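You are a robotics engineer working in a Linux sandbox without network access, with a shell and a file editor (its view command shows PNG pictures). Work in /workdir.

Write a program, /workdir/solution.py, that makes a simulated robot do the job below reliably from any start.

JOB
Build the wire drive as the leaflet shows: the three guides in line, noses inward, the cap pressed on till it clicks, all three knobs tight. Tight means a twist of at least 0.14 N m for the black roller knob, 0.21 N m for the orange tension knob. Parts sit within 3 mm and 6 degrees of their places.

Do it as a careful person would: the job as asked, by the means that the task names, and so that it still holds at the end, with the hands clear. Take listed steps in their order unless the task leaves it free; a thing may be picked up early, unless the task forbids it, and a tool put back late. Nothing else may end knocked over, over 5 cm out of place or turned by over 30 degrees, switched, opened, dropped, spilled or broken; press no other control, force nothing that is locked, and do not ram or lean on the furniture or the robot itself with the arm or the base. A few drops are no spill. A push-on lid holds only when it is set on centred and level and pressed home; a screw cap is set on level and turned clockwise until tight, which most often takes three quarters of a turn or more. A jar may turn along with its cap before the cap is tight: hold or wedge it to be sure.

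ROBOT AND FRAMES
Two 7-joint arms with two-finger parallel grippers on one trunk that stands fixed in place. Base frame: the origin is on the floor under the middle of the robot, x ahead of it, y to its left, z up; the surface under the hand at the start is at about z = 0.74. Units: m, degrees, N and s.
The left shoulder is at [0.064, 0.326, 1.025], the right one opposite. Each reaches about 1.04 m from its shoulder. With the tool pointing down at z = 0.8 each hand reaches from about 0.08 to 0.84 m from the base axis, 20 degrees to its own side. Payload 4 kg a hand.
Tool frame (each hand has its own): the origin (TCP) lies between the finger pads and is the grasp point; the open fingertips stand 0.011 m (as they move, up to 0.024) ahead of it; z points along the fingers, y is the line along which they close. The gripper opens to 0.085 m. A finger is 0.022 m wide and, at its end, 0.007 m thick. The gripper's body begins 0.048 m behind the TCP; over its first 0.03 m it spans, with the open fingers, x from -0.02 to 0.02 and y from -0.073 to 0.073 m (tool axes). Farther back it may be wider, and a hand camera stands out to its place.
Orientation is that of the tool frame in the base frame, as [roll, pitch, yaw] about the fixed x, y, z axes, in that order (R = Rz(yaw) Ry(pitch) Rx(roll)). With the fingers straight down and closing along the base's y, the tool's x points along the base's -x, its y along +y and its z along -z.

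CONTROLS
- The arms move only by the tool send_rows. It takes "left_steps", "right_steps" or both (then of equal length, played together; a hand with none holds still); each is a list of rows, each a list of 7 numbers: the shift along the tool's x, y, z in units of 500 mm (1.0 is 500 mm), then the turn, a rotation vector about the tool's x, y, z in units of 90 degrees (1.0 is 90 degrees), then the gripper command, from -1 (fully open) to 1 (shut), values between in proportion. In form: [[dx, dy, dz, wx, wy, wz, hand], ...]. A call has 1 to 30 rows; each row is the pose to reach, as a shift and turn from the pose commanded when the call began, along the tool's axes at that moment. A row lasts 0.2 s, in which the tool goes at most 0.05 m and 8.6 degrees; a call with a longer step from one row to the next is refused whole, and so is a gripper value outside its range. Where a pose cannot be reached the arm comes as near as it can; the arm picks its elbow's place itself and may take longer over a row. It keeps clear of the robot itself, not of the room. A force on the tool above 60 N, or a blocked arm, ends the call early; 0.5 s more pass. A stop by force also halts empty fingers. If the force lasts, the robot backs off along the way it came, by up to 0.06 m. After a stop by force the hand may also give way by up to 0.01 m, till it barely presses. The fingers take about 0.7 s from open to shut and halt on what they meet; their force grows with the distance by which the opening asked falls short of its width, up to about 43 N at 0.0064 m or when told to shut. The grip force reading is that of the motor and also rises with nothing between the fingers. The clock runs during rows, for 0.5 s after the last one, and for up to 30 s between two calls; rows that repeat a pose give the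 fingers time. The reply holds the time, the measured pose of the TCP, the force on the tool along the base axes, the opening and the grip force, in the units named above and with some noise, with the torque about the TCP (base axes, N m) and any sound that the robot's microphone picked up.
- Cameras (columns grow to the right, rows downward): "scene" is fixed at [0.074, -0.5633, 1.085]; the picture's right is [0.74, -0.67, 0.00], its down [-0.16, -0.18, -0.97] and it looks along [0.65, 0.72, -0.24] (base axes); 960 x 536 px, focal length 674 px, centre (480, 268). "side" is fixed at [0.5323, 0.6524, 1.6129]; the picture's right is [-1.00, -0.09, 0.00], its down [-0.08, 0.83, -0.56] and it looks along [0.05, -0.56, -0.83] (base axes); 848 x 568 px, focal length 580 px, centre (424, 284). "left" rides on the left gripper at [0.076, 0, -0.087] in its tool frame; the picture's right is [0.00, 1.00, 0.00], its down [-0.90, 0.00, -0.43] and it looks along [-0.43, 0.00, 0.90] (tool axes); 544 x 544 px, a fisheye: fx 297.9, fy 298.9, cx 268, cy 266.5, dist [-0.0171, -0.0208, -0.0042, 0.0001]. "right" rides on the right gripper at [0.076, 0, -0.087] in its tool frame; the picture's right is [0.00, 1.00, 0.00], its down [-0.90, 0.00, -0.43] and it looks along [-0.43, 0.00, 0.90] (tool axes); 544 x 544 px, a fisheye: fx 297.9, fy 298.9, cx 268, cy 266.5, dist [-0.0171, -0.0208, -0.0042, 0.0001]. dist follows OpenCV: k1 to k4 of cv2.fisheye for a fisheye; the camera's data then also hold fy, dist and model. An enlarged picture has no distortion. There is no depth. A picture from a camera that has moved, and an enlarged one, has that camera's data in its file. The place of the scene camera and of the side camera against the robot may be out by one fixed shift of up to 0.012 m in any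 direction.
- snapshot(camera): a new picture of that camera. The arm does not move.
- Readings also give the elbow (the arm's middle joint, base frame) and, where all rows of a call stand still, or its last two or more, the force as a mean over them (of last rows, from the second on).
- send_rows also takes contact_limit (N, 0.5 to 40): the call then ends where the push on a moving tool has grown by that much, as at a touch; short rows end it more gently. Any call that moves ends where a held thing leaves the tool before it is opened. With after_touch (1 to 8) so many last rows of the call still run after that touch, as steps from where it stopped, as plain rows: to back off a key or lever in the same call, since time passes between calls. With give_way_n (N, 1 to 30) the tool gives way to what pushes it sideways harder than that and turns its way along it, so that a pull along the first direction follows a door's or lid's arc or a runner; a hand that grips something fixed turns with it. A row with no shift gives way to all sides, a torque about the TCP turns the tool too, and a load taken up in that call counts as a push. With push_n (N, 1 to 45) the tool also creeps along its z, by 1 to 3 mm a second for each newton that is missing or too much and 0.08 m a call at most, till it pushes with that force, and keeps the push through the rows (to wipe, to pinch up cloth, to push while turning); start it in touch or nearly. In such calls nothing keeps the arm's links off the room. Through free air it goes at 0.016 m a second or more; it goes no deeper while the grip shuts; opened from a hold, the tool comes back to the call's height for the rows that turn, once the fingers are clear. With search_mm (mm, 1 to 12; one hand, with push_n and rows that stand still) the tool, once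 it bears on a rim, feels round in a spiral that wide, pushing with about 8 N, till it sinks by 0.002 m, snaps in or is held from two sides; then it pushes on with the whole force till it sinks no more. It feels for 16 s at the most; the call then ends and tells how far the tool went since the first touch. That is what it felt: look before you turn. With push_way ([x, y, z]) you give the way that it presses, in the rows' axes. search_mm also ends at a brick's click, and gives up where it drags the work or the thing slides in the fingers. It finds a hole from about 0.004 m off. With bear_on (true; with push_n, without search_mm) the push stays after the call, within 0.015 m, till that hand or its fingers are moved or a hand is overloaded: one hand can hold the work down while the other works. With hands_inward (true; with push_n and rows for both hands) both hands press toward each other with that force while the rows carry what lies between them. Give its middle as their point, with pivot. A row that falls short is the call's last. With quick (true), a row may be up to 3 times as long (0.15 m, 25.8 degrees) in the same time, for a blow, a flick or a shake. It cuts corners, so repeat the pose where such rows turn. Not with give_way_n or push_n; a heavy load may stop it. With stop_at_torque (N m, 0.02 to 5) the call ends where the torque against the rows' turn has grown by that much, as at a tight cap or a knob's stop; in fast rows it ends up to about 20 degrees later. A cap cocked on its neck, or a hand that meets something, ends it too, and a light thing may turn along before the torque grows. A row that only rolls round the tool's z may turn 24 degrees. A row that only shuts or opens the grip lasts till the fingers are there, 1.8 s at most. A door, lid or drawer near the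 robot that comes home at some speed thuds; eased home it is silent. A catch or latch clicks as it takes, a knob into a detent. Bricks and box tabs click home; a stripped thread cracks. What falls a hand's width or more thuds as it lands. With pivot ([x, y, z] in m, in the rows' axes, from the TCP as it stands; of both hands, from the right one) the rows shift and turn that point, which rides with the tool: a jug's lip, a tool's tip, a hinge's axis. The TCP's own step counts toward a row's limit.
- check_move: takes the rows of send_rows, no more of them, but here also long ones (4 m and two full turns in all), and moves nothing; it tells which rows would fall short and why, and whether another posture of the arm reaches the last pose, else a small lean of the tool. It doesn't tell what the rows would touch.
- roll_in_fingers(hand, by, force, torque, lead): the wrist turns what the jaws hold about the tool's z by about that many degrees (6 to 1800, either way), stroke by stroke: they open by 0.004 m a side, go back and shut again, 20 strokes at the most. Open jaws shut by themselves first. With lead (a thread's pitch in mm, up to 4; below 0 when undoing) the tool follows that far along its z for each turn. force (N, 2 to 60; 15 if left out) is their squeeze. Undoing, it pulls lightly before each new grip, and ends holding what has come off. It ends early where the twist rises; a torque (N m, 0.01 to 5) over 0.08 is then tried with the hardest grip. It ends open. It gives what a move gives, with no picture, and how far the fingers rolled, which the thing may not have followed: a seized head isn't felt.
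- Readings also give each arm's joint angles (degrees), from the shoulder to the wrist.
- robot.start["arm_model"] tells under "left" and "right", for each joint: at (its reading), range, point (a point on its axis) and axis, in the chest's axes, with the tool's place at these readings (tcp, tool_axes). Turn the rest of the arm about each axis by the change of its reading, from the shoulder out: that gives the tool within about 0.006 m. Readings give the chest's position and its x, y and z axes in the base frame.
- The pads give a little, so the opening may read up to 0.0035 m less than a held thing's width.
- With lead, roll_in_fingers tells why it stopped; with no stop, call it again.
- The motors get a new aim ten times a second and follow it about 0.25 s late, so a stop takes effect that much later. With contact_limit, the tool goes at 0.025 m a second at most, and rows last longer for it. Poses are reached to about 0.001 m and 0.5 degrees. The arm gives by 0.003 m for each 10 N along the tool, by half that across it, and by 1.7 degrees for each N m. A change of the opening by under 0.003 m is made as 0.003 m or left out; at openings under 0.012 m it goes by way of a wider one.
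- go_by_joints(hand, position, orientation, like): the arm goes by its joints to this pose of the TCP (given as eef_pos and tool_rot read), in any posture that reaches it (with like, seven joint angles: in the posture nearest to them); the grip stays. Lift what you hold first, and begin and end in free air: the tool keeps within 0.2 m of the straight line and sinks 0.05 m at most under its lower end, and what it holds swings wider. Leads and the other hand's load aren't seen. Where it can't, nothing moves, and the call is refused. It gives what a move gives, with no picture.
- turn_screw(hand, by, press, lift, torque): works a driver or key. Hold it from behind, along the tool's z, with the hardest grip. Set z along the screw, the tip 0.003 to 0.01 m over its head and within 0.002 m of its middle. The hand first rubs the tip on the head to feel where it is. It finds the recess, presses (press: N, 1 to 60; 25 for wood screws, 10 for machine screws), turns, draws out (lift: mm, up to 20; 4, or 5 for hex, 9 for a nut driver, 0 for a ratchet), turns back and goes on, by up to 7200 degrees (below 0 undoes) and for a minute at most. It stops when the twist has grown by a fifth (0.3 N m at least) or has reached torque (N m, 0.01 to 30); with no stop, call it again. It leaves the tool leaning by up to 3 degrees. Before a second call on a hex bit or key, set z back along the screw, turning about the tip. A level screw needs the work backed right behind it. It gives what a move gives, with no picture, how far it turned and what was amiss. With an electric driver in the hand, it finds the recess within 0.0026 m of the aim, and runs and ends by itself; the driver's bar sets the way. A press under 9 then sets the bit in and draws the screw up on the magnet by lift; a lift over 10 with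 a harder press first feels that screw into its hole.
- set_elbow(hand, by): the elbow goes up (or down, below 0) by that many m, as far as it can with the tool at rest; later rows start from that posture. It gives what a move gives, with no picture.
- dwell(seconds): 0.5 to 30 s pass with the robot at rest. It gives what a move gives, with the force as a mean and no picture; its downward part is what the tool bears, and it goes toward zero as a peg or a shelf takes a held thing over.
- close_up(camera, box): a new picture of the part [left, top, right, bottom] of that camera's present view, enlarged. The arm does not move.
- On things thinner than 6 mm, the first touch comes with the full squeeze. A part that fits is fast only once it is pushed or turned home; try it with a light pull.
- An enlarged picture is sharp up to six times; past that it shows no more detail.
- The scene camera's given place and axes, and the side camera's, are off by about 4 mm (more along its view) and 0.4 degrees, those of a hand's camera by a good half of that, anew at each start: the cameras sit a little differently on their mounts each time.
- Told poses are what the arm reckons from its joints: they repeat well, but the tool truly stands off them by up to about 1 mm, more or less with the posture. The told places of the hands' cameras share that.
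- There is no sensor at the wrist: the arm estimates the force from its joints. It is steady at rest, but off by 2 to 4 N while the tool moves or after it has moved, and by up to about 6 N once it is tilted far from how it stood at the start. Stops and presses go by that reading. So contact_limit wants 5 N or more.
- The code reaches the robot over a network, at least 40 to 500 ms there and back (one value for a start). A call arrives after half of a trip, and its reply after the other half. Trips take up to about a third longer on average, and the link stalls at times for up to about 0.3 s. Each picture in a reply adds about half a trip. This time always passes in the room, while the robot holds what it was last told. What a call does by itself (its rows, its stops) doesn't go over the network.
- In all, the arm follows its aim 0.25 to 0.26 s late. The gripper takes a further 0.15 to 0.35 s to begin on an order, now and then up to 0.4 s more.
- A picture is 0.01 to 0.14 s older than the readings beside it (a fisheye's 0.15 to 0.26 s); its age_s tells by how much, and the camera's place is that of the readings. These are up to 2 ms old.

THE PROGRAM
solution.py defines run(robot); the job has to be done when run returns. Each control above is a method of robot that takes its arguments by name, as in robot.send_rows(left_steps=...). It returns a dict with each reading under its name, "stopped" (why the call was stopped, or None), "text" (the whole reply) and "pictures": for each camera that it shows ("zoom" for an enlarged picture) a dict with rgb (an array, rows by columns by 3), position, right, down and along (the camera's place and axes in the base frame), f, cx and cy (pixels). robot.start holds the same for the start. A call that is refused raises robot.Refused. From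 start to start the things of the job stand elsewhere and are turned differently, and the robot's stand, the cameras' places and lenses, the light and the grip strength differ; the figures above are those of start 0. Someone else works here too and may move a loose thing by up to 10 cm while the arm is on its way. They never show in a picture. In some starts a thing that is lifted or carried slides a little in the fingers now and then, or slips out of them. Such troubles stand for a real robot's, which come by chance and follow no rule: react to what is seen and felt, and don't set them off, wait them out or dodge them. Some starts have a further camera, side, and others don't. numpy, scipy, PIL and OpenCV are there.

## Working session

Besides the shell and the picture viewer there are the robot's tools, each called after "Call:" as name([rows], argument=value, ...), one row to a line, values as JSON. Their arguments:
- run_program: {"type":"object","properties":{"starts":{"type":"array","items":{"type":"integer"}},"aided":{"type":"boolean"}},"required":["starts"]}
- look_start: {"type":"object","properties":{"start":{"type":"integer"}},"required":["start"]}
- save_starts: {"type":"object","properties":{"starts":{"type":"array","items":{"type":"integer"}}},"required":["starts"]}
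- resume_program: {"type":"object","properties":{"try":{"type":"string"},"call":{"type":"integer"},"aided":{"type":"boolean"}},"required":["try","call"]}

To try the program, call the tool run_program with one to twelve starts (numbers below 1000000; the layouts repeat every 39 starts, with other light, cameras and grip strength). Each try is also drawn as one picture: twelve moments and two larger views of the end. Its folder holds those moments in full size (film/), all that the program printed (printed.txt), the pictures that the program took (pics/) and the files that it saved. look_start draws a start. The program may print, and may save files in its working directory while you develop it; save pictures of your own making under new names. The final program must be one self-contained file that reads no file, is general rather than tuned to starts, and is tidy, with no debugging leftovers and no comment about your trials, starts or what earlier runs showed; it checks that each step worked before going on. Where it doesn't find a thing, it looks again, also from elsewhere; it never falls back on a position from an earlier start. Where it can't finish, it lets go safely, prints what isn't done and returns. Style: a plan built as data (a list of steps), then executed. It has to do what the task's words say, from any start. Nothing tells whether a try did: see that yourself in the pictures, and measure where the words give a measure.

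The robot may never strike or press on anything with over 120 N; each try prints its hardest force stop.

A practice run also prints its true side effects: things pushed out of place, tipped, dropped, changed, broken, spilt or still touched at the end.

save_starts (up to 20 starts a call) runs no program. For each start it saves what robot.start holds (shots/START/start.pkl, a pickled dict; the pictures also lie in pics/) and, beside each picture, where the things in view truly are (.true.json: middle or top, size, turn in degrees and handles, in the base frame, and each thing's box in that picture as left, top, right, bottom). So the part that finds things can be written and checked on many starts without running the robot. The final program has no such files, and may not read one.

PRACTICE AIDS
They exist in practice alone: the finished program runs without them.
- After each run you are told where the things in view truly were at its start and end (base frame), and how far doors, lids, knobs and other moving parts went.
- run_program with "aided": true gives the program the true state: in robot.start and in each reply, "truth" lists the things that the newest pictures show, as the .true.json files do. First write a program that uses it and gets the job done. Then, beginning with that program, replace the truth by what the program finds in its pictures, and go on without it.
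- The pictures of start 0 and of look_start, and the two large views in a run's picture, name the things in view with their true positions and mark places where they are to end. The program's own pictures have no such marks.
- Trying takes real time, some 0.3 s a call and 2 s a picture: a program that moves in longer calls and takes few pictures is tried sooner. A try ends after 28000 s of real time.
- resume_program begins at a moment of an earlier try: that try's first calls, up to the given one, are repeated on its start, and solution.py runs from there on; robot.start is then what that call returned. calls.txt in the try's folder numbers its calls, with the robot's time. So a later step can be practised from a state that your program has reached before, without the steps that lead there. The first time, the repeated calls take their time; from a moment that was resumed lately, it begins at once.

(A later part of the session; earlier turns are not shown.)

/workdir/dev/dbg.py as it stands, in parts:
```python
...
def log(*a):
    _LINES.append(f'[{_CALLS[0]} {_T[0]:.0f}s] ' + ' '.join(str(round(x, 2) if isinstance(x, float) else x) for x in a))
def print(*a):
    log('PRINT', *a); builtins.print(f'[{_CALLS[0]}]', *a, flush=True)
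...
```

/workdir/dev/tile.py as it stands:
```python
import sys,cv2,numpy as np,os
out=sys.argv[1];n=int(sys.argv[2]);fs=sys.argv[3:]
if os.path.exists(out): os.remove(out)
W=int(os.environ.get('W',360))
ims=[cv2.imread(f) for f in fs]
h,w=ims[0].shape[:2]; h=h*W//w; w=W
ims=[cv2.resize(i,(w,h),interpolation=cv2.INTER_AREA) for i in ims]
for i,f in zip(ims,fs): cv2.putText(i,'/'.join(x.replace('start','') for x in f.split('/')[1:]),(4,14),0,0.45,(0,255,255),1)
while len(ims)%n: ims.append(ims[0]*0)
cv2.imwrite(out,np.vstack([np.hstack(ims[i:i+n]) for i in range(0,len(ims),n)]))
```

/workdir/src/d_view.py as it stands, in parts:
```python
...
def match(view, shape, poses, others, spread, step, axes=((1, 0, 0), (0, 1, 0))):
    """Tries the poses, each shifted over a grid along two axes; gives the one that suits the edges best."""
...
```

```bash
cd /workdir/runs && for s in 0 2 5 8 10 14; do echo "== $s"; grep -E "PRINT|INJECT|LOST|HUNT|EXAMINED|RESCUE|grasped.*zzz" 019_start$s/log.txt | sed -e 's/array(//g' | cut -c1-260; done | grep -v "no hand can bring" | head -120
```

```text
== 0
[191 271s] PRINT seat the black drive gear: it is not where it was
[193 275s] HUNT black drive gear [[541.37, 392.04, 740.  ])]
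[209 301s] EXAMINED black drive gear 1 0.6 lean 0.25 [539.97 330.47 750.77] TRUE [([541., 387., 751.]), 0), ([540., 331., 751.]), 0), ([795., 182., 751.]), 0)]
[209 301s] HUNTED black drive gear 0.0 [540.71 331.32 751.  ] TRUE [([541., 387., 751.]), 0), ([540., 331., 751.]), 0), ([795., 182., 751.]), 0)]
[330 470s] INJECT grooved feed roller 0.0 [500.9  -0.4 903.3] base [664.71 -13.74]
[332 473s] PRINT seat the grooved feed roller: injected drop
[334 476s] HUNT grooved feed roller [[506.7,  15.9, 904.2]), [500.2 ,   0.45, 740.  ])]
[351 506s] EXAMINED grooved feed roller 1 0.84 lean 3.46 [510.12   8.98 745.56] TRUE [([694., 195., 746.]), 0), ([694., 194., 886.]), 0), ([645.,  19., 884.]), 1), ([646.,  17., 855.]), 0), ([894., 294., 746.]), 0), ([893., 294., 884.]), 0), ([576.,  51., 883.
[351 506s] HUNTED grooved feed roller 0.0 [510.22   8.66 746.  ] TRUE [([694., 195., 746.]), 0), ([694., 194., 886.]), 0), ([645.,  19., 884.]), 1), ([646.,  17., 855.]), 0), ([894., 294., 746.]), 0), ([893., 294., 884.]), 0), ([576.,  51., 883.]), 0), ([500.,
[399 571s] INJECT black roller knob 0.0 [693.8 463.3 914.3] base [663.88 -14.25]
[401 575s] PRINT seat the black roller knob: injected drop
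[403 577s] HUNT black roller knob [[670.7, 450.3, 913.7]), [694.58, 469.17, 740.  ])]
[423 606s] EXAMINED black roller knob 1 0.76 lean 0.8 [687.5  462.27 751.4 ] TRUE [([694., 463., 891.]), 0), ([558., 271., 751.]), 0), ([688., 462., 751.]), 0)]
[423 606s] HUNTED black roller knob 0.0 [687.52 463.14 751.5 ] TRUE [([694., 463., 891.]), 0), ([558., 271., 751.]), 0), ([688., 462., 751.]), 0)]
[679 1287s] INJECT red pressure bridge 0.78 [669.1  20.2 913.4] base [663.79 -14.01]
[681 1290s] PRINT seat the red pressure bridge: injected drop
[683 1292s] HUNT red pressure bridge [[674.5,  -1.3, 913.9]), [616.33, 151.51, 740.  ])]
[734 1324s] EXAMINED red pressure bridge 12 0.82 lean 177.92 [676.91   8.48 847.27] TRUE [([603., 158., 750.]), 0), ([603., 158., 888.]), 0), ([656.,  43., 888.]), 0), ([685.,  17., 887.]), 0), ([686.,   7., 860.]), 2)]
[734 1324s] HUNTED red pressure bridge 177.92 [676.91   8.48 847.27] TRUE [([603., 158., 750.]), 0), ([603., 158., 888.]), 0), ([656.,  43., 888.]), 0), ([685.,  17., 887.]), 0), ([686.,   7., 860.]), 2)]
[734 1324s] RESCUE red pressure bridge 8 40.42 right Grip(heading=0, width=24, low=0, high=8, x=0, y=28, axial=False) -165 slants 16.29 15.0 [ 31.4   54.5    0.    54.63  -9.34  56.89 -39.23] [47.05 55.41  0.   72.58 -0.88 37.02 -2.69] to lean 180.0
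[750 1390s] HUNT red pressure bridge [[505.46, 144.23, 757.16])]
[766 1421s] EXAMINED red pressure bridge 1 0.83 lean 0.76 [510.51 148.65 748.7 ] TRUE [([686.,   7., 860.]), 2), ([686.,   7., 900.]), 2), ([516., 156., 901.]), 1), ([517., 157., 807.]), 0), ([517., 156., 760.]), 1), ([517., 155., 750.]), 0)]
[766 1421s] HUNTED red pressure bridge 0.0 [512.26 149.01 750.  ] TRUE [([686.,   7., 860.]), 2), ([686.,   7., 900.]), 2), ([516., 156., 901.]), 1), ([517., 157., 807.]), 0), ([517., 156., 760.]), 1), ([517., 155., 750.]), 0)]
[770 1441s] PRINT seat the red pressure bridge: it is not in line
[945 1860s] PRINT The wire drive is built.
== 2
[214 297s] INJECT black drive gear 1.0 [608.3  58.2 914.8] base [595.68  91.5 ]
[216 300s] PRINT seat the black drive gear: injected drop
[218 302s] HUNT black drive gear [[602.1,  40.8, 915.4]), [546.8 , 402.28, 740.  ])]
[269 330s] EXAMINED black drive gear 12 0.5 lean 89.75 [621.7   17.27 837.78] TRUE [([546., 400., 751.]), 0), ([546., 401., 884.]), 0), ([608.,  57., 884.]), 1), ([614.,  22., 838.]), 90), ([418., 493., 751.]), 0), ([622.,  17., 838.]), 90)]
[284 386s] EXAMINED black drive gear 1 0.0 lean 70.18 [619.57 172.27 758.11] TRUE [([546., 400., 751.]), 0), ([546., 401., 884.]), 0), ([608.,  57., 884.]), 1), ([614.,  22., 838.]), 90), ([418., 493., 751.]), 0), ([622.,  17., 838.]), 90)]
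[284 386s] HUNTED black drive gear 89.75 [621.7   17.27 837.78] TRUE [([546., 400., 751.]), 0), ([546., 401., 884.]), 0), ([608.,  57., 884.]), 1), ([614.,  22., 838.]), 90), ([418., 493., 751.]), 0), ([622.,  17., 838.]), 90)]
[284 386s] RESCUE black drive gear 8 8.4 left Grip(heading=0, width=22, low=12.5, high=21, x=0.0, y=0.0, axial=False) -45 slants 44.96 45.0 [-49.37  72.37   0.    33.    40.18  95.55 111.42] [-64.96  79.44   0.    30.28  28.2  105.73 -38.99] to lean 0.0
[297 428s] PRINT seat the black drive gear: the left hand fell short on its way
[299 430s] PRINT seat the black drive gear: the left hand fell short on its way
[305 440s] HUNT black drive gear [[420.57, -90.2 , 740.47])]
[325 477s] EXAMINED black drive gear 1 0.6 lean 0.22 [420.47 -90.5  750.77] TRUE [([622.,  17., 838.]), 90), ([622.,  17., 877.]), 90), ([622.,  17., 903.]), 90), ([504., -65., 887.]), 38), ([434., -82., 893.]), 10), ([420., -90., 892.]), 1), ([419., -91., 796
[325 477s] HUNTED black drive gear 0.0 [420.42 -90.47 751.  ] TRUE [([622.,  17., 838.]), 90), ([622.,  17., 877.]), 90), ([622.,  17., 903.]), 90), ([504., -65., 887.]), 38), ([434., -82., 893.]), 10), ([420., -90., 892.]), 1), ([419., -91., 796.]), 1), ([418
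[423 598s] LOST grooved feed roller [454.1 409.1 764.8] 6 base [595.98  90.87]
[423 598s] PRINT seat the grooved feed roller: the left hand was stopped in row 4 (left hand): the held thing left the tool; the commanded pose is now the measured one
[426 605s] HUNT grooved feed roller [[454.5, 408.9, 846.9]), [454.91, 411.27, 740.  ])]
[445 634s] EXAMINED grooved feed roller 1 0.87 lean 0.46 [452.39 405.71 744.36] TRUE [([747., 181., 746.]), 0), ([746., 181., 883.]), 0), ([608.,  57., 884.]), 1), ([608.,  56., 855.]), 0), ([453., 406., 746.]), 0), ([609.,  57., 834.]), 0)]
[445 634s] HUNTED grooved feed roller 0.0 [453.35 405.61 746.  ] TRUE [([747., 181., 746.]), 0), ([746., 181., 883.]), 0), ([608.,  57., 884.]), 1), ([608.,  56., 855.]), 0), ([453., 406., 746.]), 0), ([609.,  57., 834.]), 0)]
[590 1138s] INJECT geared pressure roller 0.37 [594.1 -21.  913.3] base [595.4   91.31]
[592 1141s] PRINT seat the geared pressure roller: injected drop
[594 1144s] HUNT geared pressure roller [[583.2, -40.5, 913.4]), [609.94, -74.54, 740.  ])]
[610 1168s] EXAMINED geared pressure roller 1 0.65 lean 0.33 [587.6  -32.72 747.85] TRUE [([609., -74., 751.]), 0), ([608., -74., 889.]), 0), ([594., -22., 889.]), 0), ([ 605., -259.,  751.]), 0), ([588., -34., 751.]), 0)]
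[610 1168s] HUNTED geared pressure roller 0.0 [587.79 -33.88 751.  ] TRUE [([609., -74., 751.]), 0), ([608., -74., 889.]), 0), ([594., -22., 889.]), 0), ([ 605., -259.,  751.]), 0), ([588., -34., 751.]), 0)]
[688 1288s] INJECT blue inlet guide 0.0 [ 600.7 -179.8  916.2] base [595.62  90.61]
[690 1291s] PRINT seat the blue inlet guide: injected drop
[692 1294s] HUNT blue inlet guide [[ 584.6, -180.9,  916.1]), [ 601.36, -178.89,  740.  ])]
[709 1318s] EXAMINED blue inlet guide 1 0.74 lean 0.38 [ 581.24 -181.21  755.54] TRUE [([ 603., -187.,  756.]), 0), ([ 602., -187.,  895.]), 0), ([ 602., -172.,  894.]), 0), ([ 583., -174.,  756.]), 0)]
[709 1318s] HUNTED blue inlet guide 0.38 [ 581.24 -181.21  755.54] TRUE [([ 603., -187.,  756.]), 0), ([ 602., -187.,  895.]), 0), ([ 602., -172.,  894.]), 0), ([ 583., -174.,  756.]), 0)]
[787 1435s] PRINT seat the red pressure bridge: the left hand does not get to its pose
[878 1715s] PRINT The wire drive is built.
== 5
[355 612s] PRINT seat the black roller knob: the left hand fell short on its way
[474 954s] INJECT geared pressure roller 1.0 [580.  163.9 912.5] base [602.21 135.33]
[476 957s] PRINT seat the geared pressure roller: injected drop
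[478 959s] HUNT geared pressure roller [[563.7, 162.2, 912.6]), [ 380.95, -162.18,  740.  ])]
[494 984s] EXAMINED geared pressure roller 1 0.56 lean 1.99 [494.65 161.9  750.25] TRUE [([544., -27., 751.]), 0), ([544., -27., 890.]), 0), ([585., 105., 889.]), 0), ([584., 104., 862.]), 0), ([ 376., -165.,  751.]), 0), ([ 376., -165.,  889.]), 0), ([579., 1
[494 984s] HUNTED geared pressure roller 0.0 [494.76 161.73 751.  ] TRUE [([544., -27., 751.]), 0), ([544., -27., 890.]), 0), ([585., 105., 889.]), 0), ([584., 104., 862.]), 0), ([ 376., -165.,  751.]), 0), ([ 376., -165.,  889.]), 0), ([579., 164., 888.]), 0)
[563 1077s] INJECT brass outlet guide 0.15 [434.7 157.6 915.4] base [602.86 135.23]
[565 1080s] PRINT seat the brass outlet guide: injected drop
[567 1083s] HUNT brass outlet guide [[452.3, 137.3, 915.8]), [407.67, 151.44, 740.  ])]
[613 1107s] EXAMINED brass outlet guide 12 0.3 lean 51.87 [654.78  55.64 821.38] TRUE [([400., 158., 756.]), 0), ([399., 158., 894.]), 0), ([435., 147., 893.]), 1), ([548., 165., 751.]), 35)]
[638 1175s] EXAMINED brass outlet guide 1 0.0 lean 0.0 [614.78 247.94 766.  ] TRUE [([400., 158., 756.]), 0), ([399., 158., 894.]), 0), ([435., 147., 893.]), 1), ([548., 165., 751.]), 35)]
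[786 1380s] EXAMINED brass outlet guide 1 0.0 lean 0.0 [775.46 291.71 766.  ] TRUE [([548., 165., 751.]), 35)]
[855 1475s] PRINT Stopped: the brass outlet guide is not to be seen.
[860 1484s] PRINT Not done: seat the brass outlet guide, seat the red pressure bridge, seat the orange tension knob, screw the orange tension knob.
== 8
[167 270s] PRINT seat the yellow shaft cap: the left hand does not get to its pose
[173 285s] HUNT yellow shaft cap [[ 460.2 , -200.72,  739.91])]
[200 342s] EXAMINED yellow shaft cap 1 0.67 lean 0.39 [ 460.32 -200.53  747.12] TRUE [([819., 422., 748.]), 0), ([806., 420., 886.]), 1), ([816., 422., 884.]), 1), ([810., 420., 900.]), 1), ([ 460., -198.,  888.]), 0), ([ 460., -200.,  793.]), 0), ([ 460., -20
[200 342s] HUNTED yellow shaft cap 0.39 [ 460.32 -200.53  747.12] TRUE [([819., 422., 748.]), 0), ([806., 420., 886.]), 1), ([816., 422., 884.]), 1), ([810., 420., 900.]), 1), ([ 460., -198.,  888.]), 0), ([ 460., -200.,  793.]), 0), ([ 460., -200.,  748.]), 0
[283 453s] INJECT black drive gear 0.62 [618.  102.1 914.2] base [566.62  43.02]
[285 456s] PRINT seat the black drive gear: injected drop
[287 458s] HUNT black drive gear [[614.7,  99.3, 914.5]), [733.77, 149.69, 740.  ])]
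[302 487s] EXAMINED black drive gear 1 0.42 lean 178.87 [622.44 116.45 750.72] TRUE [([714., 366., 751.]), 0), ([713., 366., 889.]), 0), ([601.,  50., 888.]), 0), ([601.,  50., 861.]), 0), ([734., 149., 751.]), 0), ([733., 149., 888.]), 0), ([618., 102., 889.]
[311 503s] EXAMINED black drive gear 1 0.41 lean 179.63 [622.78 116.22 750.2 ] TRUE [([714., 366., 751.]), 0), ([713., 366., 889.]), 0), ([601.,  50., 888.]), 0), ([601.,  50., 861.]), 0), ([734., 149., 751.]), 0), ([733., 149., 888.]), 0), ([618., 102., 889.]
[354 526s] EXAMINED black drive gear 12 0.27 lean 86.69 [536.82 -17.37 853.52] TRUE [([734., 149., 751.]), 0), ([733., 149., 888.]), 0), ([618., 102., 889.]), 0), ([623., 116., 751.]), 180), ([602.,  50., 829.]), 0)]
[371 592s] EXAMINED black drive gear 1 0.39 lean 179.23 [622.75 116.46 750.81] TRUE [([623., 116., 751.]), 180), ([602.,  50., 829.]), 0)]
[380 608s] EXAMINED black drive gear 1 0.1 lean 104.46 [631.19 187.92 754.9 ] TRUE [([623., 116., 751.]), 180), ([602.,  50., 829.]), 0)]
[389 625s] EXAMINED black drive gear 1 0.35 lean 87.35 [821.84 190.65 768.92] TRUE [([623., 116., 751.]), 180), ([602.,  50., 829.]), 0)]
[411 668s] EXAMINED black drive gear 1 0.0 lean 71.77 [ 392.98 -128.66  741.56] TRUE [([623., 116., 751.]), 180), ([602.,  50., 829.]), 0)]
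[430 709s] EXAMINED black drive gear 1 0.16 lean 101.87 [366.28 -41.53 754.59] TRUE [([623., 116., 751.]), 180), ([602.,  50., 829.]), 0)]
[441 727s] EXAMINED black drive gear 1 0.19 lean 111.51 [345.43  -0.25 775.34] TRUE [([623., 116., 751.]), 180), ([602.,  50., 829.]), 0)]
[441 727s] HUNTED black drive gear 178.87 [622.44 116.45 750.72] TRUE [([623., 116., 751.]), 180), ([602.,  50., 829.]), 0)]
[441 727s] RESCUE black drive gear 8 22.68 left Grip(heading=0, width=40, low=0, high=10, x=0.0, y=0.0, axial=False) 135 slants 45.63 45.0 [ -0.65  72.74   0.    49.21 -39.94  84.38  50.97] [ -32.71   72.78    0.     47.74  -45.22   76.74 -120.14] to lean 90.0
[463 788s] HUNT black drive gear [[ 467.32, -192.67,  759.73])]
[497 857s] EXAMINED black drive gear 1 0.38 lean 89.22 [ 461.15 -202.54  759.02] TRUE [([623., 116., 751.]), 180), ([623., 116., 791.]), 180), ([623., 117., 893.]), 180), ([552., -38., 891.]), 134), ([ 460., -201.,  899.]), 89), ([ 460., -199.,  806.]), 90), (
[507 874s] EXAMINED black drive gear 1 0.18 lean 101.86 [ 365.7  -101.05  755.73] TRUE [([623., 116., 751.]), 180), ([623., 116., 791.]), 180), ([623., 117., 893.]), 180), ([552., -38., 891.]), 134), ([ 460., -201.,  899.]), 89), ([ 460., -199.,  806.]), 90), 
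[518 894s] EXAMINED black drive gear 1 0.16 lean 112.05 [221.68 -67.72 777.26] TRUE [([623., 116., 751.]), 180), ([623., 116., 791.]), 180), ([623., 117., 893.]), 180), ([552., -38., 891.]), 134), ([ 460., -201.,  899.]), 89), ([ 460., -199.,  806.]), 90), ([ 
[527 910s] EXAMINED black drive gear 1 0.25 lean 106.32 [ 191.82 -221.84  771.42] TRUE [([623., 116., 751.]), 180), ([623., 116., 791.]), 180), ([623., 117., 893.]), 180), ([552., -38., 891.]), 134), ([ 460., -201.,  899.]), 89), ([ 460., -199.,  806.]), 90), 
[536 926s] EXAMINED black drive gear 1 0.18 lean 74.83 [ 174.93 -189.16  762.58] TRUE [([623., 116., 791.]), 180), ([623., 117., 893.]), 180), ([552., -38., 891.]), 134), ([ 460., -201.,  899.]), 89), ([ 460., -199.,  806.]), 90), ([ 461., -202.,  760.]), 90),
[545 944s] EXAMINED black drive gear 1 0.29 lean 107.79 [179.17 -38.54 756.39] TRUE [([ 461., -202.,  760.]), 90), ([602.,  50., 829.]), 0)]
[555 961s] EXAMINED black drive gear 1 0.17 lean 81.1 [170.71 -67.68 762.33] TRUE [([ 461., -202.,  760.]), 90), ([602.,  50., 829.]), 0)]
[579 1008s] EXAMINED black drive gear 1 0.19 lean 107.58 [364.67  10.26 751.87] TRUE [([ 461., -202.,  760.]), 90), ([602.,  50., 829.]), 0)]
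[601 1049s] EXAMINED black drive gear 1 0.1 lean 94.97 [658.17  96.93 757.97] TRUE [([ 461., -202.,  760.]), 90), ([602.,  50., 829.]), 0)]
[611 1065s] EXAMINED black drive gear 1 0.16 lean 101.25 [585.53 140.8  754.92] TRUE [([ 461., -202.,  760.]), 90), ([602.,  50., 829.]), 0)]
[631 1104s] EXAMINED black drive gear 1 0.34 lean 116.45 [ 828.81 -195.94  770.87] TRUE [([ 461., -202.,  760.]), 90), ([602.,  50., 829.]), 0)]
[631 1104s] HUNTED black drive gear 89.22 [ 461.15 -202.54  759.02] TRUE [([ 461., -202.,  760.]), 90), ([602.,  50., 829.]), 0)]
[631 1104s] RESCUE black drive gear 8 15.57 left Grip(heading=0, width=40, low=0, high=10, x=0.0, y=0.0, axial=False) 45 slants 44.42 45.0 [-71.66  80.83   0.    28.25  40.88  90.06 -55.17] [ -33.33   72.98    0.     48.24  -45.57   75.87 -120.26] to lean 0.0
[651 1149s] HUNT black drive gear [[ 460.32, -200.07,  741.77])]
[682 1216s] EXAMINED black drive gear 1 0.39 lean 0.65 [ 460.82 -200.54  750.89] TRUE [([ 460., -200.,  896.]), 1), ([ 460., -199.,  799.]), 1), ([ 461., -200.,  751.]), 0), ([602.,  50., 829.]), 0)]
[682 1216s] HUNTED black drive gear 0.0 [ 461.04 -200.67  751.  ] TRUE [([ 460., -200.,  896.]), 1), ([ 460., -199.,  799.]), 1), ([ 461., -200.,  751.]), 0), ([602.,  50., 829.]), 0)]
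[685 1223s] PRINT seat the black drive gear: it is not where it was
[687 1228s] HUNT black drive gear [[ 461.04, -200.67,  740.  ])]
[714 1279s] EXAMINED black drive gear 1 0.46 lean 0.5 [ 460.55 -200.25  750.21] TRUE [([ 460., -200.,  896.]), 1), ([ 460., -199.,  799.]), 1), ([ 461., -200.,  751.]), 0), ([602.,  50., 829.]), 0)]
[714 1279s] HUNTED black drive gear 0.0 [ 460.81 -200.42  751.  ] TRUE [([ 460., -200.,  896.]), 1), ([ 460., -199.,  799.]), 1), ([ 461., -200.,  751.]), 0), ([602.,  50., 829.]), 0)]
[718 1288s] PRINT seat the black drive gear: it is not where it was
[720 1293s] HUNT black drive gear [[ 460.81, -200.42,  740.  ])]
[752 1358s] EXAMINED black drive gear 1 0.44 lean 0.58 [ 460.73 -200.14  750.7 ] TRUE [([ 461., -200.,  751.]), 0), ([602.,  50., 829.]), 0)]
[752 1358s] HUNTED black drive gear 0.0 [ 460.74 -200.44  751.  ] TRUE [([ 461., -200.,  751.]), 0), ([602.,  50., 829.]), 0)]
[964 1974s] PRINT seat the geared pressure roller: the left hand fell short on its way
[1007 2047s] LOST geared pressure roller [ 572.7 -205.8  913.4] 9 base [566.68  42.97]
[1007 2047s] PRINT seat the geared pressure roller: the right hand was stopped in row 4 (right hand): the held thing left the tool; the commanded pose is now the measured one
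[1009 2050s] HUNT geared pressure roller [[ 560.4, -129.1,  913.4]), [ 572.57, -205.26,  740.  ])]
[1027 2083s] EXAMINED geared pressure roller 1 0.54 lean 1.56 [ 568.96 -175.84  749.87] TRUE [([ 509., -102.,  751.]), 0), ([ 508., -102.,  889.]), 0), ([587.,  13., 889.]), 0), ([587.,  12., 863.]), 0), ([ 573., -205.,  751.]), 0), ([ 573., -206.,  889.]), 0)
```

```bash
cd /workdir/runs && show(){ grep -B$3 -E "^\[$2 .*PRINT" 019_start$1/log.txt | cut -c1-250; echo; }; show 2 297 4; show 2 299 3; show 2 787 5; show 5 355 4; show 8 167 4; show 8 964 4; show 10 595 4; show 10 731 4; show 10 156 6; show 10 344 3
```

```text
[292 413s]   grasped 22.0 22
[293 416s]   move {'contact_limit': 15} [ 0.    0.   -0.1  -0.12 -0.    0.03] [-0.7 -2.1 -2.6] 
[293 416s] SET DOWN [ 416.9  -101.58  776.97]
[294 419s]   call set_elbow heard None None {} [609.5  -5.6 889.6] [ 61.   74.1  54.4  32.5  -7.2  94.5 -93.1] [-0.2 -1.9 -2. ]
[297 428s] PRINT seat the black drive gear: the left hand fell short on its way

[297 428s] PRINT seat the black drive gear: the left hand fell short on its way
[297 428s] FREE HAND [439.  -88.3 913.7] 22.0 black drive gear
[298 429s] SET DOWN [ 416.9  -101.58  776.97]
[299 430s] PRINT seat the black drive gear: the left hand fell short on its way

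[772 1417s]   hold-fit [-0.02  0.11  0.27 -0.12  0.37  0.03] depth 1.37 0.93 14.0 v0772_hold ('true', array([ 0.32,  9.7 , 30.51]), 0)
[778 1424s]   move {'contact_limit': 10} [ 0.46 -0.06  1.87 -0.05  0.26 -0.06] [-2.9  2.7  5. ] 
[779 1424s]   hold-fit [-0.    0.01  0.59  0.07  0.81  0.21] depth 0.94 0.95 14.0 v0779_hold ('true', array([ 0.75,  9.84, 30.51]), 1)
[779 1424s]   hold-fit [-0.    0.26  0.59 -0.4   0.82  0.06] depth 1.04 0.95 14.0 v0779_hold ('true', array([ 0.75,  9.84, 30.51]), 1)
[782 1428s]   check_seat brass outlet guide 0.83 136 [ 0.65 -0.08 -0.   -0.    0.   -0.91] depth 0.01 v0782_check_seat
[787 1435s] PRINT seat the red pressure bridge: the left hand does not get to its pose

[349 606s]   knob [-0.13 -0.26 -0.95 -0.   -0.    3.42]
[349 606s]   holds_fast True
[350 607s] TAKE black roller knob [706.81 174.97] 7.4 left 10 Grip(heading=22.5, width=25.5, low=12, high=23, x=0.0, y=0.0, axial=False) rolls -144.17 -133.54
[351 609s]   call set_elbow heard None None {} [622.2 109.9 887.5] [  -3.3   81.5 -106.1   61.8   89.8  108.1  175.3] [-0.2  0.1  1.7]
[355 612s] PRINT seat the black roller knob: the left hand fell short on its way

[156 252s]   move {'contact_limit': 8} [-0.42  0.    0.04  0.1   0.02 -0.18] [-3.1  0.8  3. ] 
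[160 257s]   grasped 17.8 18
[161 257s]   take yellow shaft cap 0.55 104 [ 0.02 -0.34 -0.   -0.    0.   -0.  ] depth 0.49 v0161_take
[161 257s]   gripped 17.8 25.2 [ 0.51 -0.18  0.42  0.27  0.33 -0.  ] ('true', array([-1.86,  1.07, 21.91]), 0)
[167 270s] PRINT seat the yellow shaft cap: the left hand does not get to its pose

[961 1969s]   knob [ 1.08 -0.45 -0.33 -0.    0.    1.88]
[961 1969s]   holds_fast True
[962 1971s] TAKE geared pressure roller [ 508.29 -101.4 ] 0.11 left 0 Grip(heading=0, width=38, low=12.5, high=21, x=0.0, y=0.0, axial=False) rolls 137.7 116.9
[963 1972s]   call set_elbow heard None None {} [544.4  73.1 905.9] [   0.4   85.4 -117.3   75.5   92.6  117.5  175.4] [-0.2 -0.2 -0.7]
[964 1974s] PRINT seat the geared pressure roller: the left hand fell short on its way

[586 891s]   move {'contact_limit': 15} [ 0.  -0.1  0.3  0.   0.   0. ] [1.8 2.6 1. ] 
[586 891s] SET DOWN [ 473.46 -186.39  767.04]
[591 904s]   move {'contact_limit': 8} [ 0.04 -0.41  2.76  0.13  0.35  0.29] [0.3 2.3 6.4] 
[593 908s] HUNT black roller knob [array([ 459.9 , -190.41,  740.94])]
[595 911s] PRINT seat the black roller knob: the right hand fell short on its way

[727 1418s]   knob [ 0.05  0.17 -0.66 -0.    0.    4.84]
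[727 1418s]   holds_fast True
[728 1420s] TAKE geared pressure roller [ 754.86 -312.85] 0.64 right 0 Grip(heading=0, width=38, low=12.5, high=21, x=0.0, y=0.0, axial=False) rolls 90.45 62.02
[729 1421s]   call set_elbow heard None None {} [524.3 115.4 906.7] [-10.4  72.9 -98.7  83.6  73.8 100.3 175.3] [-1.2  0.7  1.3]
[731 1425s] PRINT seat the geared pressure roller: the left hand fell short on its way

[149 233s]   hold-fit [-0.01 -0.15  0.2   0.5   0.13 -0.46] depth 0.81 0.57 14.0 v0149_hold ('true', array([ 1.3 ,  0.19, 22.8 ]), 0)
[149 233s]   hold-fit [-0.03 -0.21  0.85 -0.19  2.46  0.77] depth 3.15 0.67 14.0 v0149_hold ('true', array([ 1.3 ,  0.19, 22.8 ]), 0)
[152 238s]   move {'contact_limit': 10} [-0.03 -0.45  1.82 -0.03 -0.09 -0.15] [-3.   0.4  5.3] 
[153 238s]   hold-fit [-0.08 -0.07 -0.04 -0.69  0.78 -0.11] depth 4.46 0.62 14.0 v0153_hold ('true', array([ 1.06,  0.11, 22.39]), 0)
[153 238s]   hold-fit [-0.08 -0.19 -0.04 -0.42  0.91 -0.02] depth 4.8 0.61 14.0 v0153_hold ('true', array([ 1.06,  0.11, 22.39]), 0)
[156 242s]   check_seat white centre guide 0.84 123 [ 0.27 -0.17 -0.    0.    0.   20.39] depth 1.15 v0156_check_seat
[156 242s] PRINT seat the white centre guide: it is not in line

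[341 497s]   check_seat black drive gear 0.69 339 [ 0.51 -0.26 -0.   -0.   -0.   -2.62] depth 1.06 v0341_check_seat
[341 497s] TAKE grooved feed roller [538.39 479.56] 0.81 left 0 Grip(heading=0, width=38, low=2.5, high=11, x=0.0, y=0.0, axial=False) rolls 12.65 34.6
[344 503s]   take grooved feed roller 0.07 321 [ 0.6 -8.4 -0.   0.   0.   0. ] depth 0.05 v0344_take
[344 503s] PRINT seat the grooved feed roller: it is not where it was
```

```bash
cd /workdir/runs && sed -n '292,300p' 019_start2/calls.txt | cut -c1-300; ls 019_start2 | head -5; ls 019_start8/v068* 019_start8/f04[89]* 019_start8/f030*
```

```text
292 413.1 s send_rows
293 415.9 s send_rows
294 418.6 s set_elbow
295 419.5 s send_rows
296 424.5 s send_rows
297 427.7 s send_rows
298 428.6 s send_rows
299 429.6 s send_rows
300 430.4 s send_rows
calls.txt
ex_0269.pkl
ex_0284.pkl
ex_0325.pkl
ex_0445.pkl
019_start8/f0302_611_135.jpg
019_start8/f0497_463_-201.jpg
019_start8/v0685_take.jpg
```

```bash
cd /workdir/runs && grep -B14 -E "^\[964 .*PRINT" 019_start8/log.txt | cut -c1-250; echo;  grep -B12 -E "^\[355 .*PRINT" 019_start5/log.txt | cut -c1-250; echo; grep -A8 -E "^\[787 .*PRINT" 019_start2/log.txt | cut -c1-250; echo; grep -B9 -A6 -E "^\[167 .*PRINT" 019_start8/log.txt | cut -c1-250; grep -A6 -E "^\[595 .*PRINT" 019_start10/log.txt | cut -c1-250; python3 ../dev/tile.py /tmp/a.png 2 019_start8/v0685_take.jpg 019_start8/v0718_take.jpg
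```

```text
[940 1783s] REACH black roller knob left 0 0.08
[945 1789s]   move {'contact_limit': 8} [-0.46 -0.16  0.18 -0.04  0.07 -0.31] [-0.5  0.4  1.5] 
[946 1855s]   call roll_in_fingers heard None None {'fingers rolled': 990.0, 'strokes': 6} [546.1  72.5 878.1] [  2.3  51.4 -51.9  78.1  41.7  69.6 167.5] [-1.8 -0.5  1. ]
[949 1930s]   call roll_in_fingers heard None None {'fingers rolled': 900.0, 'strokes': 6} [546.5  72.6 877.5] [  2.2  51.4 -51.7  77.9  41.2  69.4 168.2] [-1.2  1.  -0.5]
[954 1958s]   call roll_in_fingers heard None the twist at the wrist rose to the torque asked for {'fingers rolled': 72.0, 'strokes': 3} [546.4  73.  878.3] [ 10.8  45.5 -32.   77.3  24.8  64.3  94.5] [-1.8  0.4 -0.2]
[956 1959s]   sight_knob black roller knob 0.8 161 [-0.07  0.12 -0.   -0.   -0.    1.86] depth 1.01 v0956_sight_knob
[956 1959s]   knob [ 0.26  0.41 -0.71 -0.   -0.    1.97]
[956 1959s]   leeway [-170, 80]
[960 1969s]   stroke 46.97 13.22 
[961 1969s]   sight_knob black roller knob 0.8 161 [ 1.01 -0.25 -0.   -0.    0.    1.68] depth 0.39 v0961_sight_knob
[961 1969s]   knob [ 1.08 -0.45 -0.33 -0.    0.    1.88]
[961 1969s]   holds_fast True
[962 1971s] TAKE geared pressure roller [ 508.29 -101.4 ] 0.11 left 0 Grip(heading=0, width=38, low=12.5, high=21, x=0.0, y=0.0, axial=False) rolls 137.7 116.9
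[963 1972s]   call set_elbow heard None None {} [544.4  73.1 905.9] [   0.4   85.4 -117.3   75.5   92.6  117.5  175.4] [-0.2 -0.2 -0.7]
[964 1974s] PRINT seat the geared pressure roller: the left hand fell short on its way

[338 494s]   call roll_in_fingers heard None None {'fingers rolled': 990.0, 'strokes': 6} [623.  106.7 877.4] [  4.8  53.7 -39.2  63.7  32.9  72.2 158.5] [-0.2  0.5  1.5]
[340 568s]   call roll_in_fingers heard None None {'fingers rolled': 900.0, 'strokes': 6} [622.5 106.7 875.6] [  4.4  54.4 -40.7  63.5  34.2  72.9 157.6] [1.3 0.8 2.2]
[342 594s]   call roll_in_fingers heard None the twist at the wrist rose to the torque asked for {'fingers rolled': 71.0, 'strokes': 3} [622.4 106.3 878.7] [ 11.9  50.4 -22.1  63.   18.5  69.9  80.9] [0.2 0.7 2.1]
[344 595s]   sight_knob black roller knob 0.81 161 [-0.43  0.01 -0.    0.   -0.    3.63] depth 1.2 v0344_sight_knob
[344 595s]   knob [-0.2   0.49 -0.89  0.   -0.    3.54]
[344 595s]   leeway [-170, 60]
[348 606s]   stroke 48.54 14.79 
[349 606s]   sight_knob black roller knob 0.78 161 [-0.43  0.22 -0.   -0.   -0.    3.51] depth 1.39 v0349_sight_knob
[349 606s]   knob [-0.13 -0.26 -0.95 -0.   -0.    3.42]
[349 606s]   holds_fast True
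[350 607s] TAKE black roller knob [706.81 174.97] 7.4 left 10 Grip(heading=22.5, width=25.5, low=12, high=23, x=0.0, y=0.0, axial=False) rolls -144.17 -133.54
[351 609s]   call set_elbow heard None None {} [622.2 109.9 887.5] [  -3.3   81.5 -106.1   61.8   89.8  108.1  175.3] [-0.2  0.1  1.7]
[355 612s] PRINT seat the black roller knob: the left hand fell short on its way

[787 1435s] PRINT seat the red pressure bridge: the left hand does not get to its pose
[787 1435s] FREE HAND [597.1  91.4 907. ] 40.0 None
[792 1440s]   base sight_base 0.69 [ 0.21  0.78  0.   -0.    0.   -0.05] v0792_base
[792 1440s] REACH white centre guide left 0 5.16
[793 1440s]   check_seat white centre guide 0.73 123 [-0.25  0.38 -0.   -0.    0.    0.54] depth 0.11 v0793_check_seat
[793 1440s] TAKE red pressure bridge [419.07  31.12] 0.94 left 0 Grip(heading=90, width=10.5, low=10.5, high=19, x=0.0, y=0.0, axial=False) rolls 19.42 100.88
[796 1446s]   take red pressure bridge 0.86 452 [-0.6   1.27  0.   -0.   -0.   -0.14] depth -0.03 v0796_take
[798 1449s]   move {'contact_limit': 8} [-1.07 -0.19 -0.3   0.06 -0.13 -0.21] [-0.9  1.1  0.4] 
[801 1452s]   grasped 10.0 10.5

[148 239s]   hold-fit [-0.03  0.01  0.14 -0.03  0.07 -0.01] depth 1.63 0.75 14.0 v0148_hold ('true', array([ 0.1 , -0.29, 22.1 ]), 0)
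[148 239s]   hold-fit [-0.03  0.04  0.16 -0.1   0.11 -0.07] depth 1.6 0.75 14.0 v0148_hold ('true', array([ 0.1 , -0.29, 22.1 ]), 0)
[151 243s]   check_seat white centre guide 0.85 123 [ 0.28 -0.15 -0.    0.    0.    2.31] depth 1.27 v0151_check_seat
[151 243s] TAKE yellow shaft cap [818.15 422.35] 2.92 left 10 Grip(heading=0, width=18, low=4, high=14, x=0.0, y=0.0, axial=False) rolls 3.48 4.68
[154 249s]   take yellow shaft cap 0.9 116 [ 0.44  0.44  0.   -0.    0.   -0.  ] depth -0.63 v0154_take
[156 252s]   move {'contact_limit': 8} [-0.42  0.    0.04  0.1   0.02 -0.18] [-3.1  0.8  3. ] 
[160 257s]   grasped 17.8 18
[161 257s]   take yellow shaft cap 0.55 104 [ 0.02 -0.34 -0.   -0.    0.   -0.  ] depth 0.49 v0161_take
[161 257s]   gripped 17.8 25.2 [ 0.51 -0.18  0.42  0.27  0.33 -0.  ] ('true', array([-1.86,  1.07, 21.91]), 0)
[167 270s] PRINT seat the yellow shaft cap: the left hand does not get to its pose
[167 270s] FREE HAND [814.8 422.9 906.1] 17.8 yellow shaft cap
[168 272s] SET DOWN [ 459.46 -198.05  769.9 ]
[171 282s]   move {'contact_limit': 8} [ 0.14 -0.65  1.9  -0.13 -0.12 -0.15] [-2.3  1.2  5.1] 
[173 285s] HUNT yellow shaft cap [array([ 460.2 , -200.72,  739.91])]
[180 297s]   identify [ 177.2  -277.55] 9592.0 [-0.04 -0.05] none [('centre guide', 0.0, 0), ('ow shaft cap', 0.08, 118)] v0180_id
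[181 297s]   identify [167.62 -59.66] 376.0 [-0.06 -0.03] none [('centre guide', 0.0, 0), ('ow shaft cap', 0.08, 105)] v0181_id
[595 911s] PRINT seat the black roller knob: the right hand fell short on its way
[595 911s] FREE HAND [ 503.5 -179.5  899.1] 85.0 None
[597 913s] HUNT black roller knob [array([ 459.9 , -190.41,  740.94])]
[599 915s] PRINT seat the black roller knob: the right hand fell short on its way
[599 915s] FREE HAND [ 498.9 -181.4  949.3] 85.0 None
[600 916s] HUNT black roller knob [array([ 459.9 , -190.41,  740.94])]
[605 920s]   identify [ 370.84 -446.19] 496.0 [ 0.14 -0.18] none [('centre guide', 0.0, 0), ('ow shaft cap', 0.14, 118)] v0605_id
```

View /tmp/a.png

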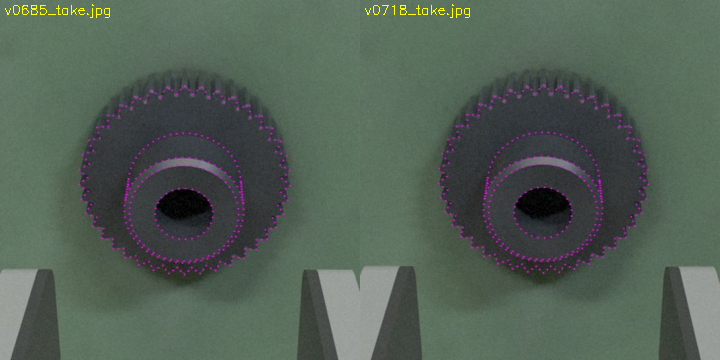

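```bash
cd /workdir/runs && python3 - <<'EOF'
import glob,re,collections
import numpy as np
d=collections.defaultdict(list)
for f in glob.glob('01[3-9]_start*/log.txt'):
    for l in open(f):
        m=re.match(r'\[\d+ \d+s\]   (take|check_seat|sight_knob) (\D+) ([\d.-]+) (\d+) \[',l)
        if m: d[m[1],m[2]].append(float(m[3]))
for k in sorted(d): print(k, len(d[k]), np.sort(d[k])[:9])
EOF
for s in 8 10; do echo "== $s"; grep -E "INJECT|LOST|HUNTED|RESCUE" 019_start$s/log.txt | sed -e 's/array(//g' -e 's/TRUE.*\(.\{60\}\)$/TRUE \1/' | cut -c1-250 | tail -n 12; done; grep -E "fallen\? red" 019_start0/log.txt | head -8 | cut -c1-200
```

```text
('check_seat', 'black drive gear') 64 [0.49 0.5  0.51 0.52 0.52 0.52 0.52 0.54 0.54]
('check_seat', 'black roller knob') 53 [0.71 0.72 0.73 0.74 0.75 0.75 0.76 0.76 0.76]
('check_seat', 'blue inlet guide') 18 [0.73 0.76 0.78 0.79 0.79 0.8  0.81 0.81 0.83]
('check_seat', 'brass outlet guide') 17 [0.71 0.73 0.76 0.77 0.77 0.79 0.8  0.8  0.8 ]
('check_seat', 'brass pinion') 34 [0.54 0.57 0.57 0.57 0.58 0.58 0.59 0.59 0.59]
('check_seat', 'geared pressure roller') 41 [0.47 0.53 0.54 0.55 0.55 0.55 0.57 0.57 0.58]
('check_seat', 'grooved feed roller') 64 [0.59 0.61 0.64 0.65 0.65 0.66 0.66 0.67 0.68]
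('check_seat', 'orange tension knob') 15 [0.67 0.71 0.71 0.71 0.75 0.76 0.79 0.8  0.81]
('check_seat', 'red pressure bridge') 15 [0.61 0.72 0.73 0.76 0.76 0.76 0.77 0.78 0.78]
('check_seat', 'white centre guide') 41 [0.54 0.6  0.66 0.68 0.68 0.73 0.73 0.74 0.74]
('check_seat', 'yellow shaft cap') 32 [0.74 0.78 0.78 0.78 0.82 0.82 0.84 0.86 0.86]
('sight_knob', 'black roller knob') 39 [0.65 0.7  0.72 0.74 0.74 0.74 0.76 0.77 0.77]
('sight_knob', 'orange tension knob') 14 [0.7  0.76 0.79 0.8  0.8  0.8  0.81 0.81 0.81]
('take', 'black drive gear') 154 [-0.    0.    0.01  0.03  0.38  0.39  0.44  0.51  0.52]
('take', 'black roller knob') 127 [0.02 0.63 0.72 0.73 0.74 0.74 0.75 0.75 0.75]
('take', 'blue inlet guide') 73 [0.02 0.64 0.65 0.66 0.66 0.7  0.7  0.72 0.73]
('take', 'brass outlet guide') 46 [0.66 0.68 0.71 0.72 0.74 0.75 0.76 0.77 0.78]
('take', 'brass pinion') 84 [0.52 0.53 0.53 0.56 0.58 0.58 0.58 0.59 0.59]
('take', 'geared pressure roller') 113 [0.01 0.04 0.53 0.54 0.54 0.56 0.56 0.57 0.6 ]
('take', 'grooved feed roller') 150 [0.07 0.59 0.65 0.7  0.72 0.73 0.73 0.74 0.75]
('take', 'orange tension knob') 32 [0.73 0.79 0.79 0.79 0.8  0.8  0.81 0.81 0.81]
('take', 'red pressure bridge') 44 [0.79 0.83 0.83 0.83 0.84 0.85 0.85 0.85 0.85]
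('take', 'white centre guide') 108 [0.27 0.29 0.29 0.31 0.34 0.36 0.4  0.41 0.43]
('take', 'yellow shaft cap') 76 [0.   0.02 0.02 0.34 0.48 0.55 0.56 0.59 0.62]
== 8
[631 1104s] RESCUE black drive gear 8 15.57 left Grip(heading=0, width=40, low=0, high=10, x=0.0, y=0.0, axial=False) 45 slants 44.42 45.0 [-71.66  80.83   0.    28.25  40.88  90.06 -55.17] [ -33.33   72.98    0.     48.24  -45.57   75.87 -120.26] to
[682 1216s] HUNTED black drive gear 0.0 [ 461.04 -200.67  751.  ] TRUE , 1), ([ 461., -200.,  751.]), 0), ([602.,  50., 829.]), 0)]
[714 1279s] HUNTED black drive gear 0.0 [ 460.81 -200.42  751.  ] TRUE , 1), ([ 461., -200.,  751.]), 0), ([602.,  50., 829.]), 0)]
[752 1358s] HUNTED black drive gear 0.0 [ 460.74 -200.44  751.  ] TRUE [([ 461., -200.,  751.]), 0), ([602.,  50., 829.]), 0)]
[1007 2047s] LOST geared pressure roller [ 572.7 -205.8  913.4] 9 base [566.68  42.97]
[1027 2083s] HUNTED geared pressure roller 0.0 [ 569.18 -175.88  751.  ] TRUE , 0), ([587.,  13., 829.]), 0), ([ 569., -176.,  751.]), 0)]
[1094 2184s] INJECT brass outlet guide 1.0 [499.3  70.5 916. ] base [566.85  42.75]
[1162 2261s] HUNTED brass outlet guide 0.95 [498.45  75.48 842.43] TRUE .]), 0), ([508.,  67., 894.]), 0), ([505.,  72., 843.]), 0)]
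[1162 2261s] RESCUE brass outlet guide 8 0.05 left Grip(heading=90, width=18, low=14, high=32, x=0.0, y=0.0, axial=False) -15 slants 15.65 15.0 [-29.34  47.99   0.    69.13  -1.32  78.49   6.96] [-47.91  70.45   0.    35.86  -0.75  88.68   2.79] to l
[1212 2394s] HUNTED brass outlet guide 179.15 [ 470.23 -131.21  755.38] TRUE ), ([ 475., -135.,  802.]), 1), ([ 475., -136.,  756.]), 0)]
[1222 2421s] LOST brass outlet guide [ 468.3 -130.6  917. ] 7 base [566.85  42.75]
[1256 2485s] HUNTED brass outlet guide 0.0 [477.6  -94.42 756.  ] TRUE , 0), ([ 475., -137.,  895.]), 0), ([483., -99., 756.]), 0)]
== 10
[251 363s] HUNTED black drive gear 0.0 [530.72 340.5  751.  ] TRUE [([531., 340., 751.]), 0), ([641., 397., 751.]), 0)]
[289 416s] INJECT black drive gear 0.66 [526.  191.6 915. ] base [550.75  91.43]
[312 454s] HUNTED black drive gear 0.0 [528.47 179.57 751.  ] TRUE .]), 0), ([529., 180., 751.]), 0), ([584., 107., 829.]), 0)]
[365 544s] HUNTED grooved feed roller 0.0 [598.98 402.1  746.  ] TRUE .]), 0), ([600., 402., 746.]), 0), ([488., 233., 746.]), 0)]
[430 632s] INJECT black roller knob 1.0 [584.1 106.9 914.2] base [550.73  91.52]
[493 686s] HUNTED black roller knob 146.71 [546.16 108.97 849.9 ] TRUE ), 0), ([547., 109., 850.]), 147), ([726., 343., 751.]), 0)]
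[493 686s] RESCUE black roller knob 8 23.95 right Grip(heading=0, width=27, low=0, high=11, x=0.0, y=0.0, axial=False) -135 slants 12.66 45.0 [ 45.24  47.48   0.    67.6   -8.36  54.5  -56.57] [ -9.91  53.87   0.   101.95  48.8   58.46 -25.84] to lea
[577 870s] HUNTED black roller knob 96.72 [ 461.66 -179.5   758.02] TRUE 90), ([ 462., -180.,  753.]), 91), ([726., 343., 751.]), 0)]
[577 870s] RESCUE black roller knob 8 3.99 right Grip(heading=0, width=26.5, low=8, high=18, x=0.0, y=0.0, axial=False) -45 slants 52.46 45.0 [  48.01   62.81    0.     82.59  -37.62   78.14 -141.85] [ 17.76  70.66   0.    53.9    1.99 100.4   -2.31]
[616 941s] HUNTED black roller knob 0.0 [ 453.12 -191.82  751.5 ] TRUE , 6), ([ 454., -192.,  751.]), 0), ([726., 343., 751.]), 0)]
[839 1586s] LOST brass outlet guide [ 540.5 -125.4  916.5] 23 base [551.19  91.  ]
[856 1612s] HUNTED brass outlet guide 0.0 [518.14 -45.41 756.  ] TRUE , 0), ([ 534., -119.,  894.]), 0), ([520., -38., 756.]), 0)]
[734 1324s]   fallen? red pressure bridge [671.13  57.64 848.18] 0.26 lean 120.98 [688.02  59.85 838.9 ] f0734_671_57 16 s
[734 1324s]   fallen? red pressure bridge [718.99  54.09 848.16] 0.36 lean 120.38 [699.75  46.19 862.26] f0734_718_54 17 s
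[734 1324s]   fallen? red pressure bridge [667.57   9.77 848.17] 0.82 lean 177.92 [676.91   8.48 847.27] f0734_667_9 16 s
[734 1324s]   fallen? red pressure bridge [715.44   6.22 848.15] 0.31 lean 109.52 [718.71  27.94 857.56] f0734_715_6 16 s
[734 1324s]   fallen? red pressure bridge [664.02 -38.1  848.16] 0.26 lean 4.37 [672.13 -51.33 855.92] f0734_664_-38 16 s
[766 1421s]   fallen? red pressure bridge [512.26 149.01 750.  ] 0.83 lean 0.76 [510.51 148.65 748.7 ] f0766_512_149 17 s
```

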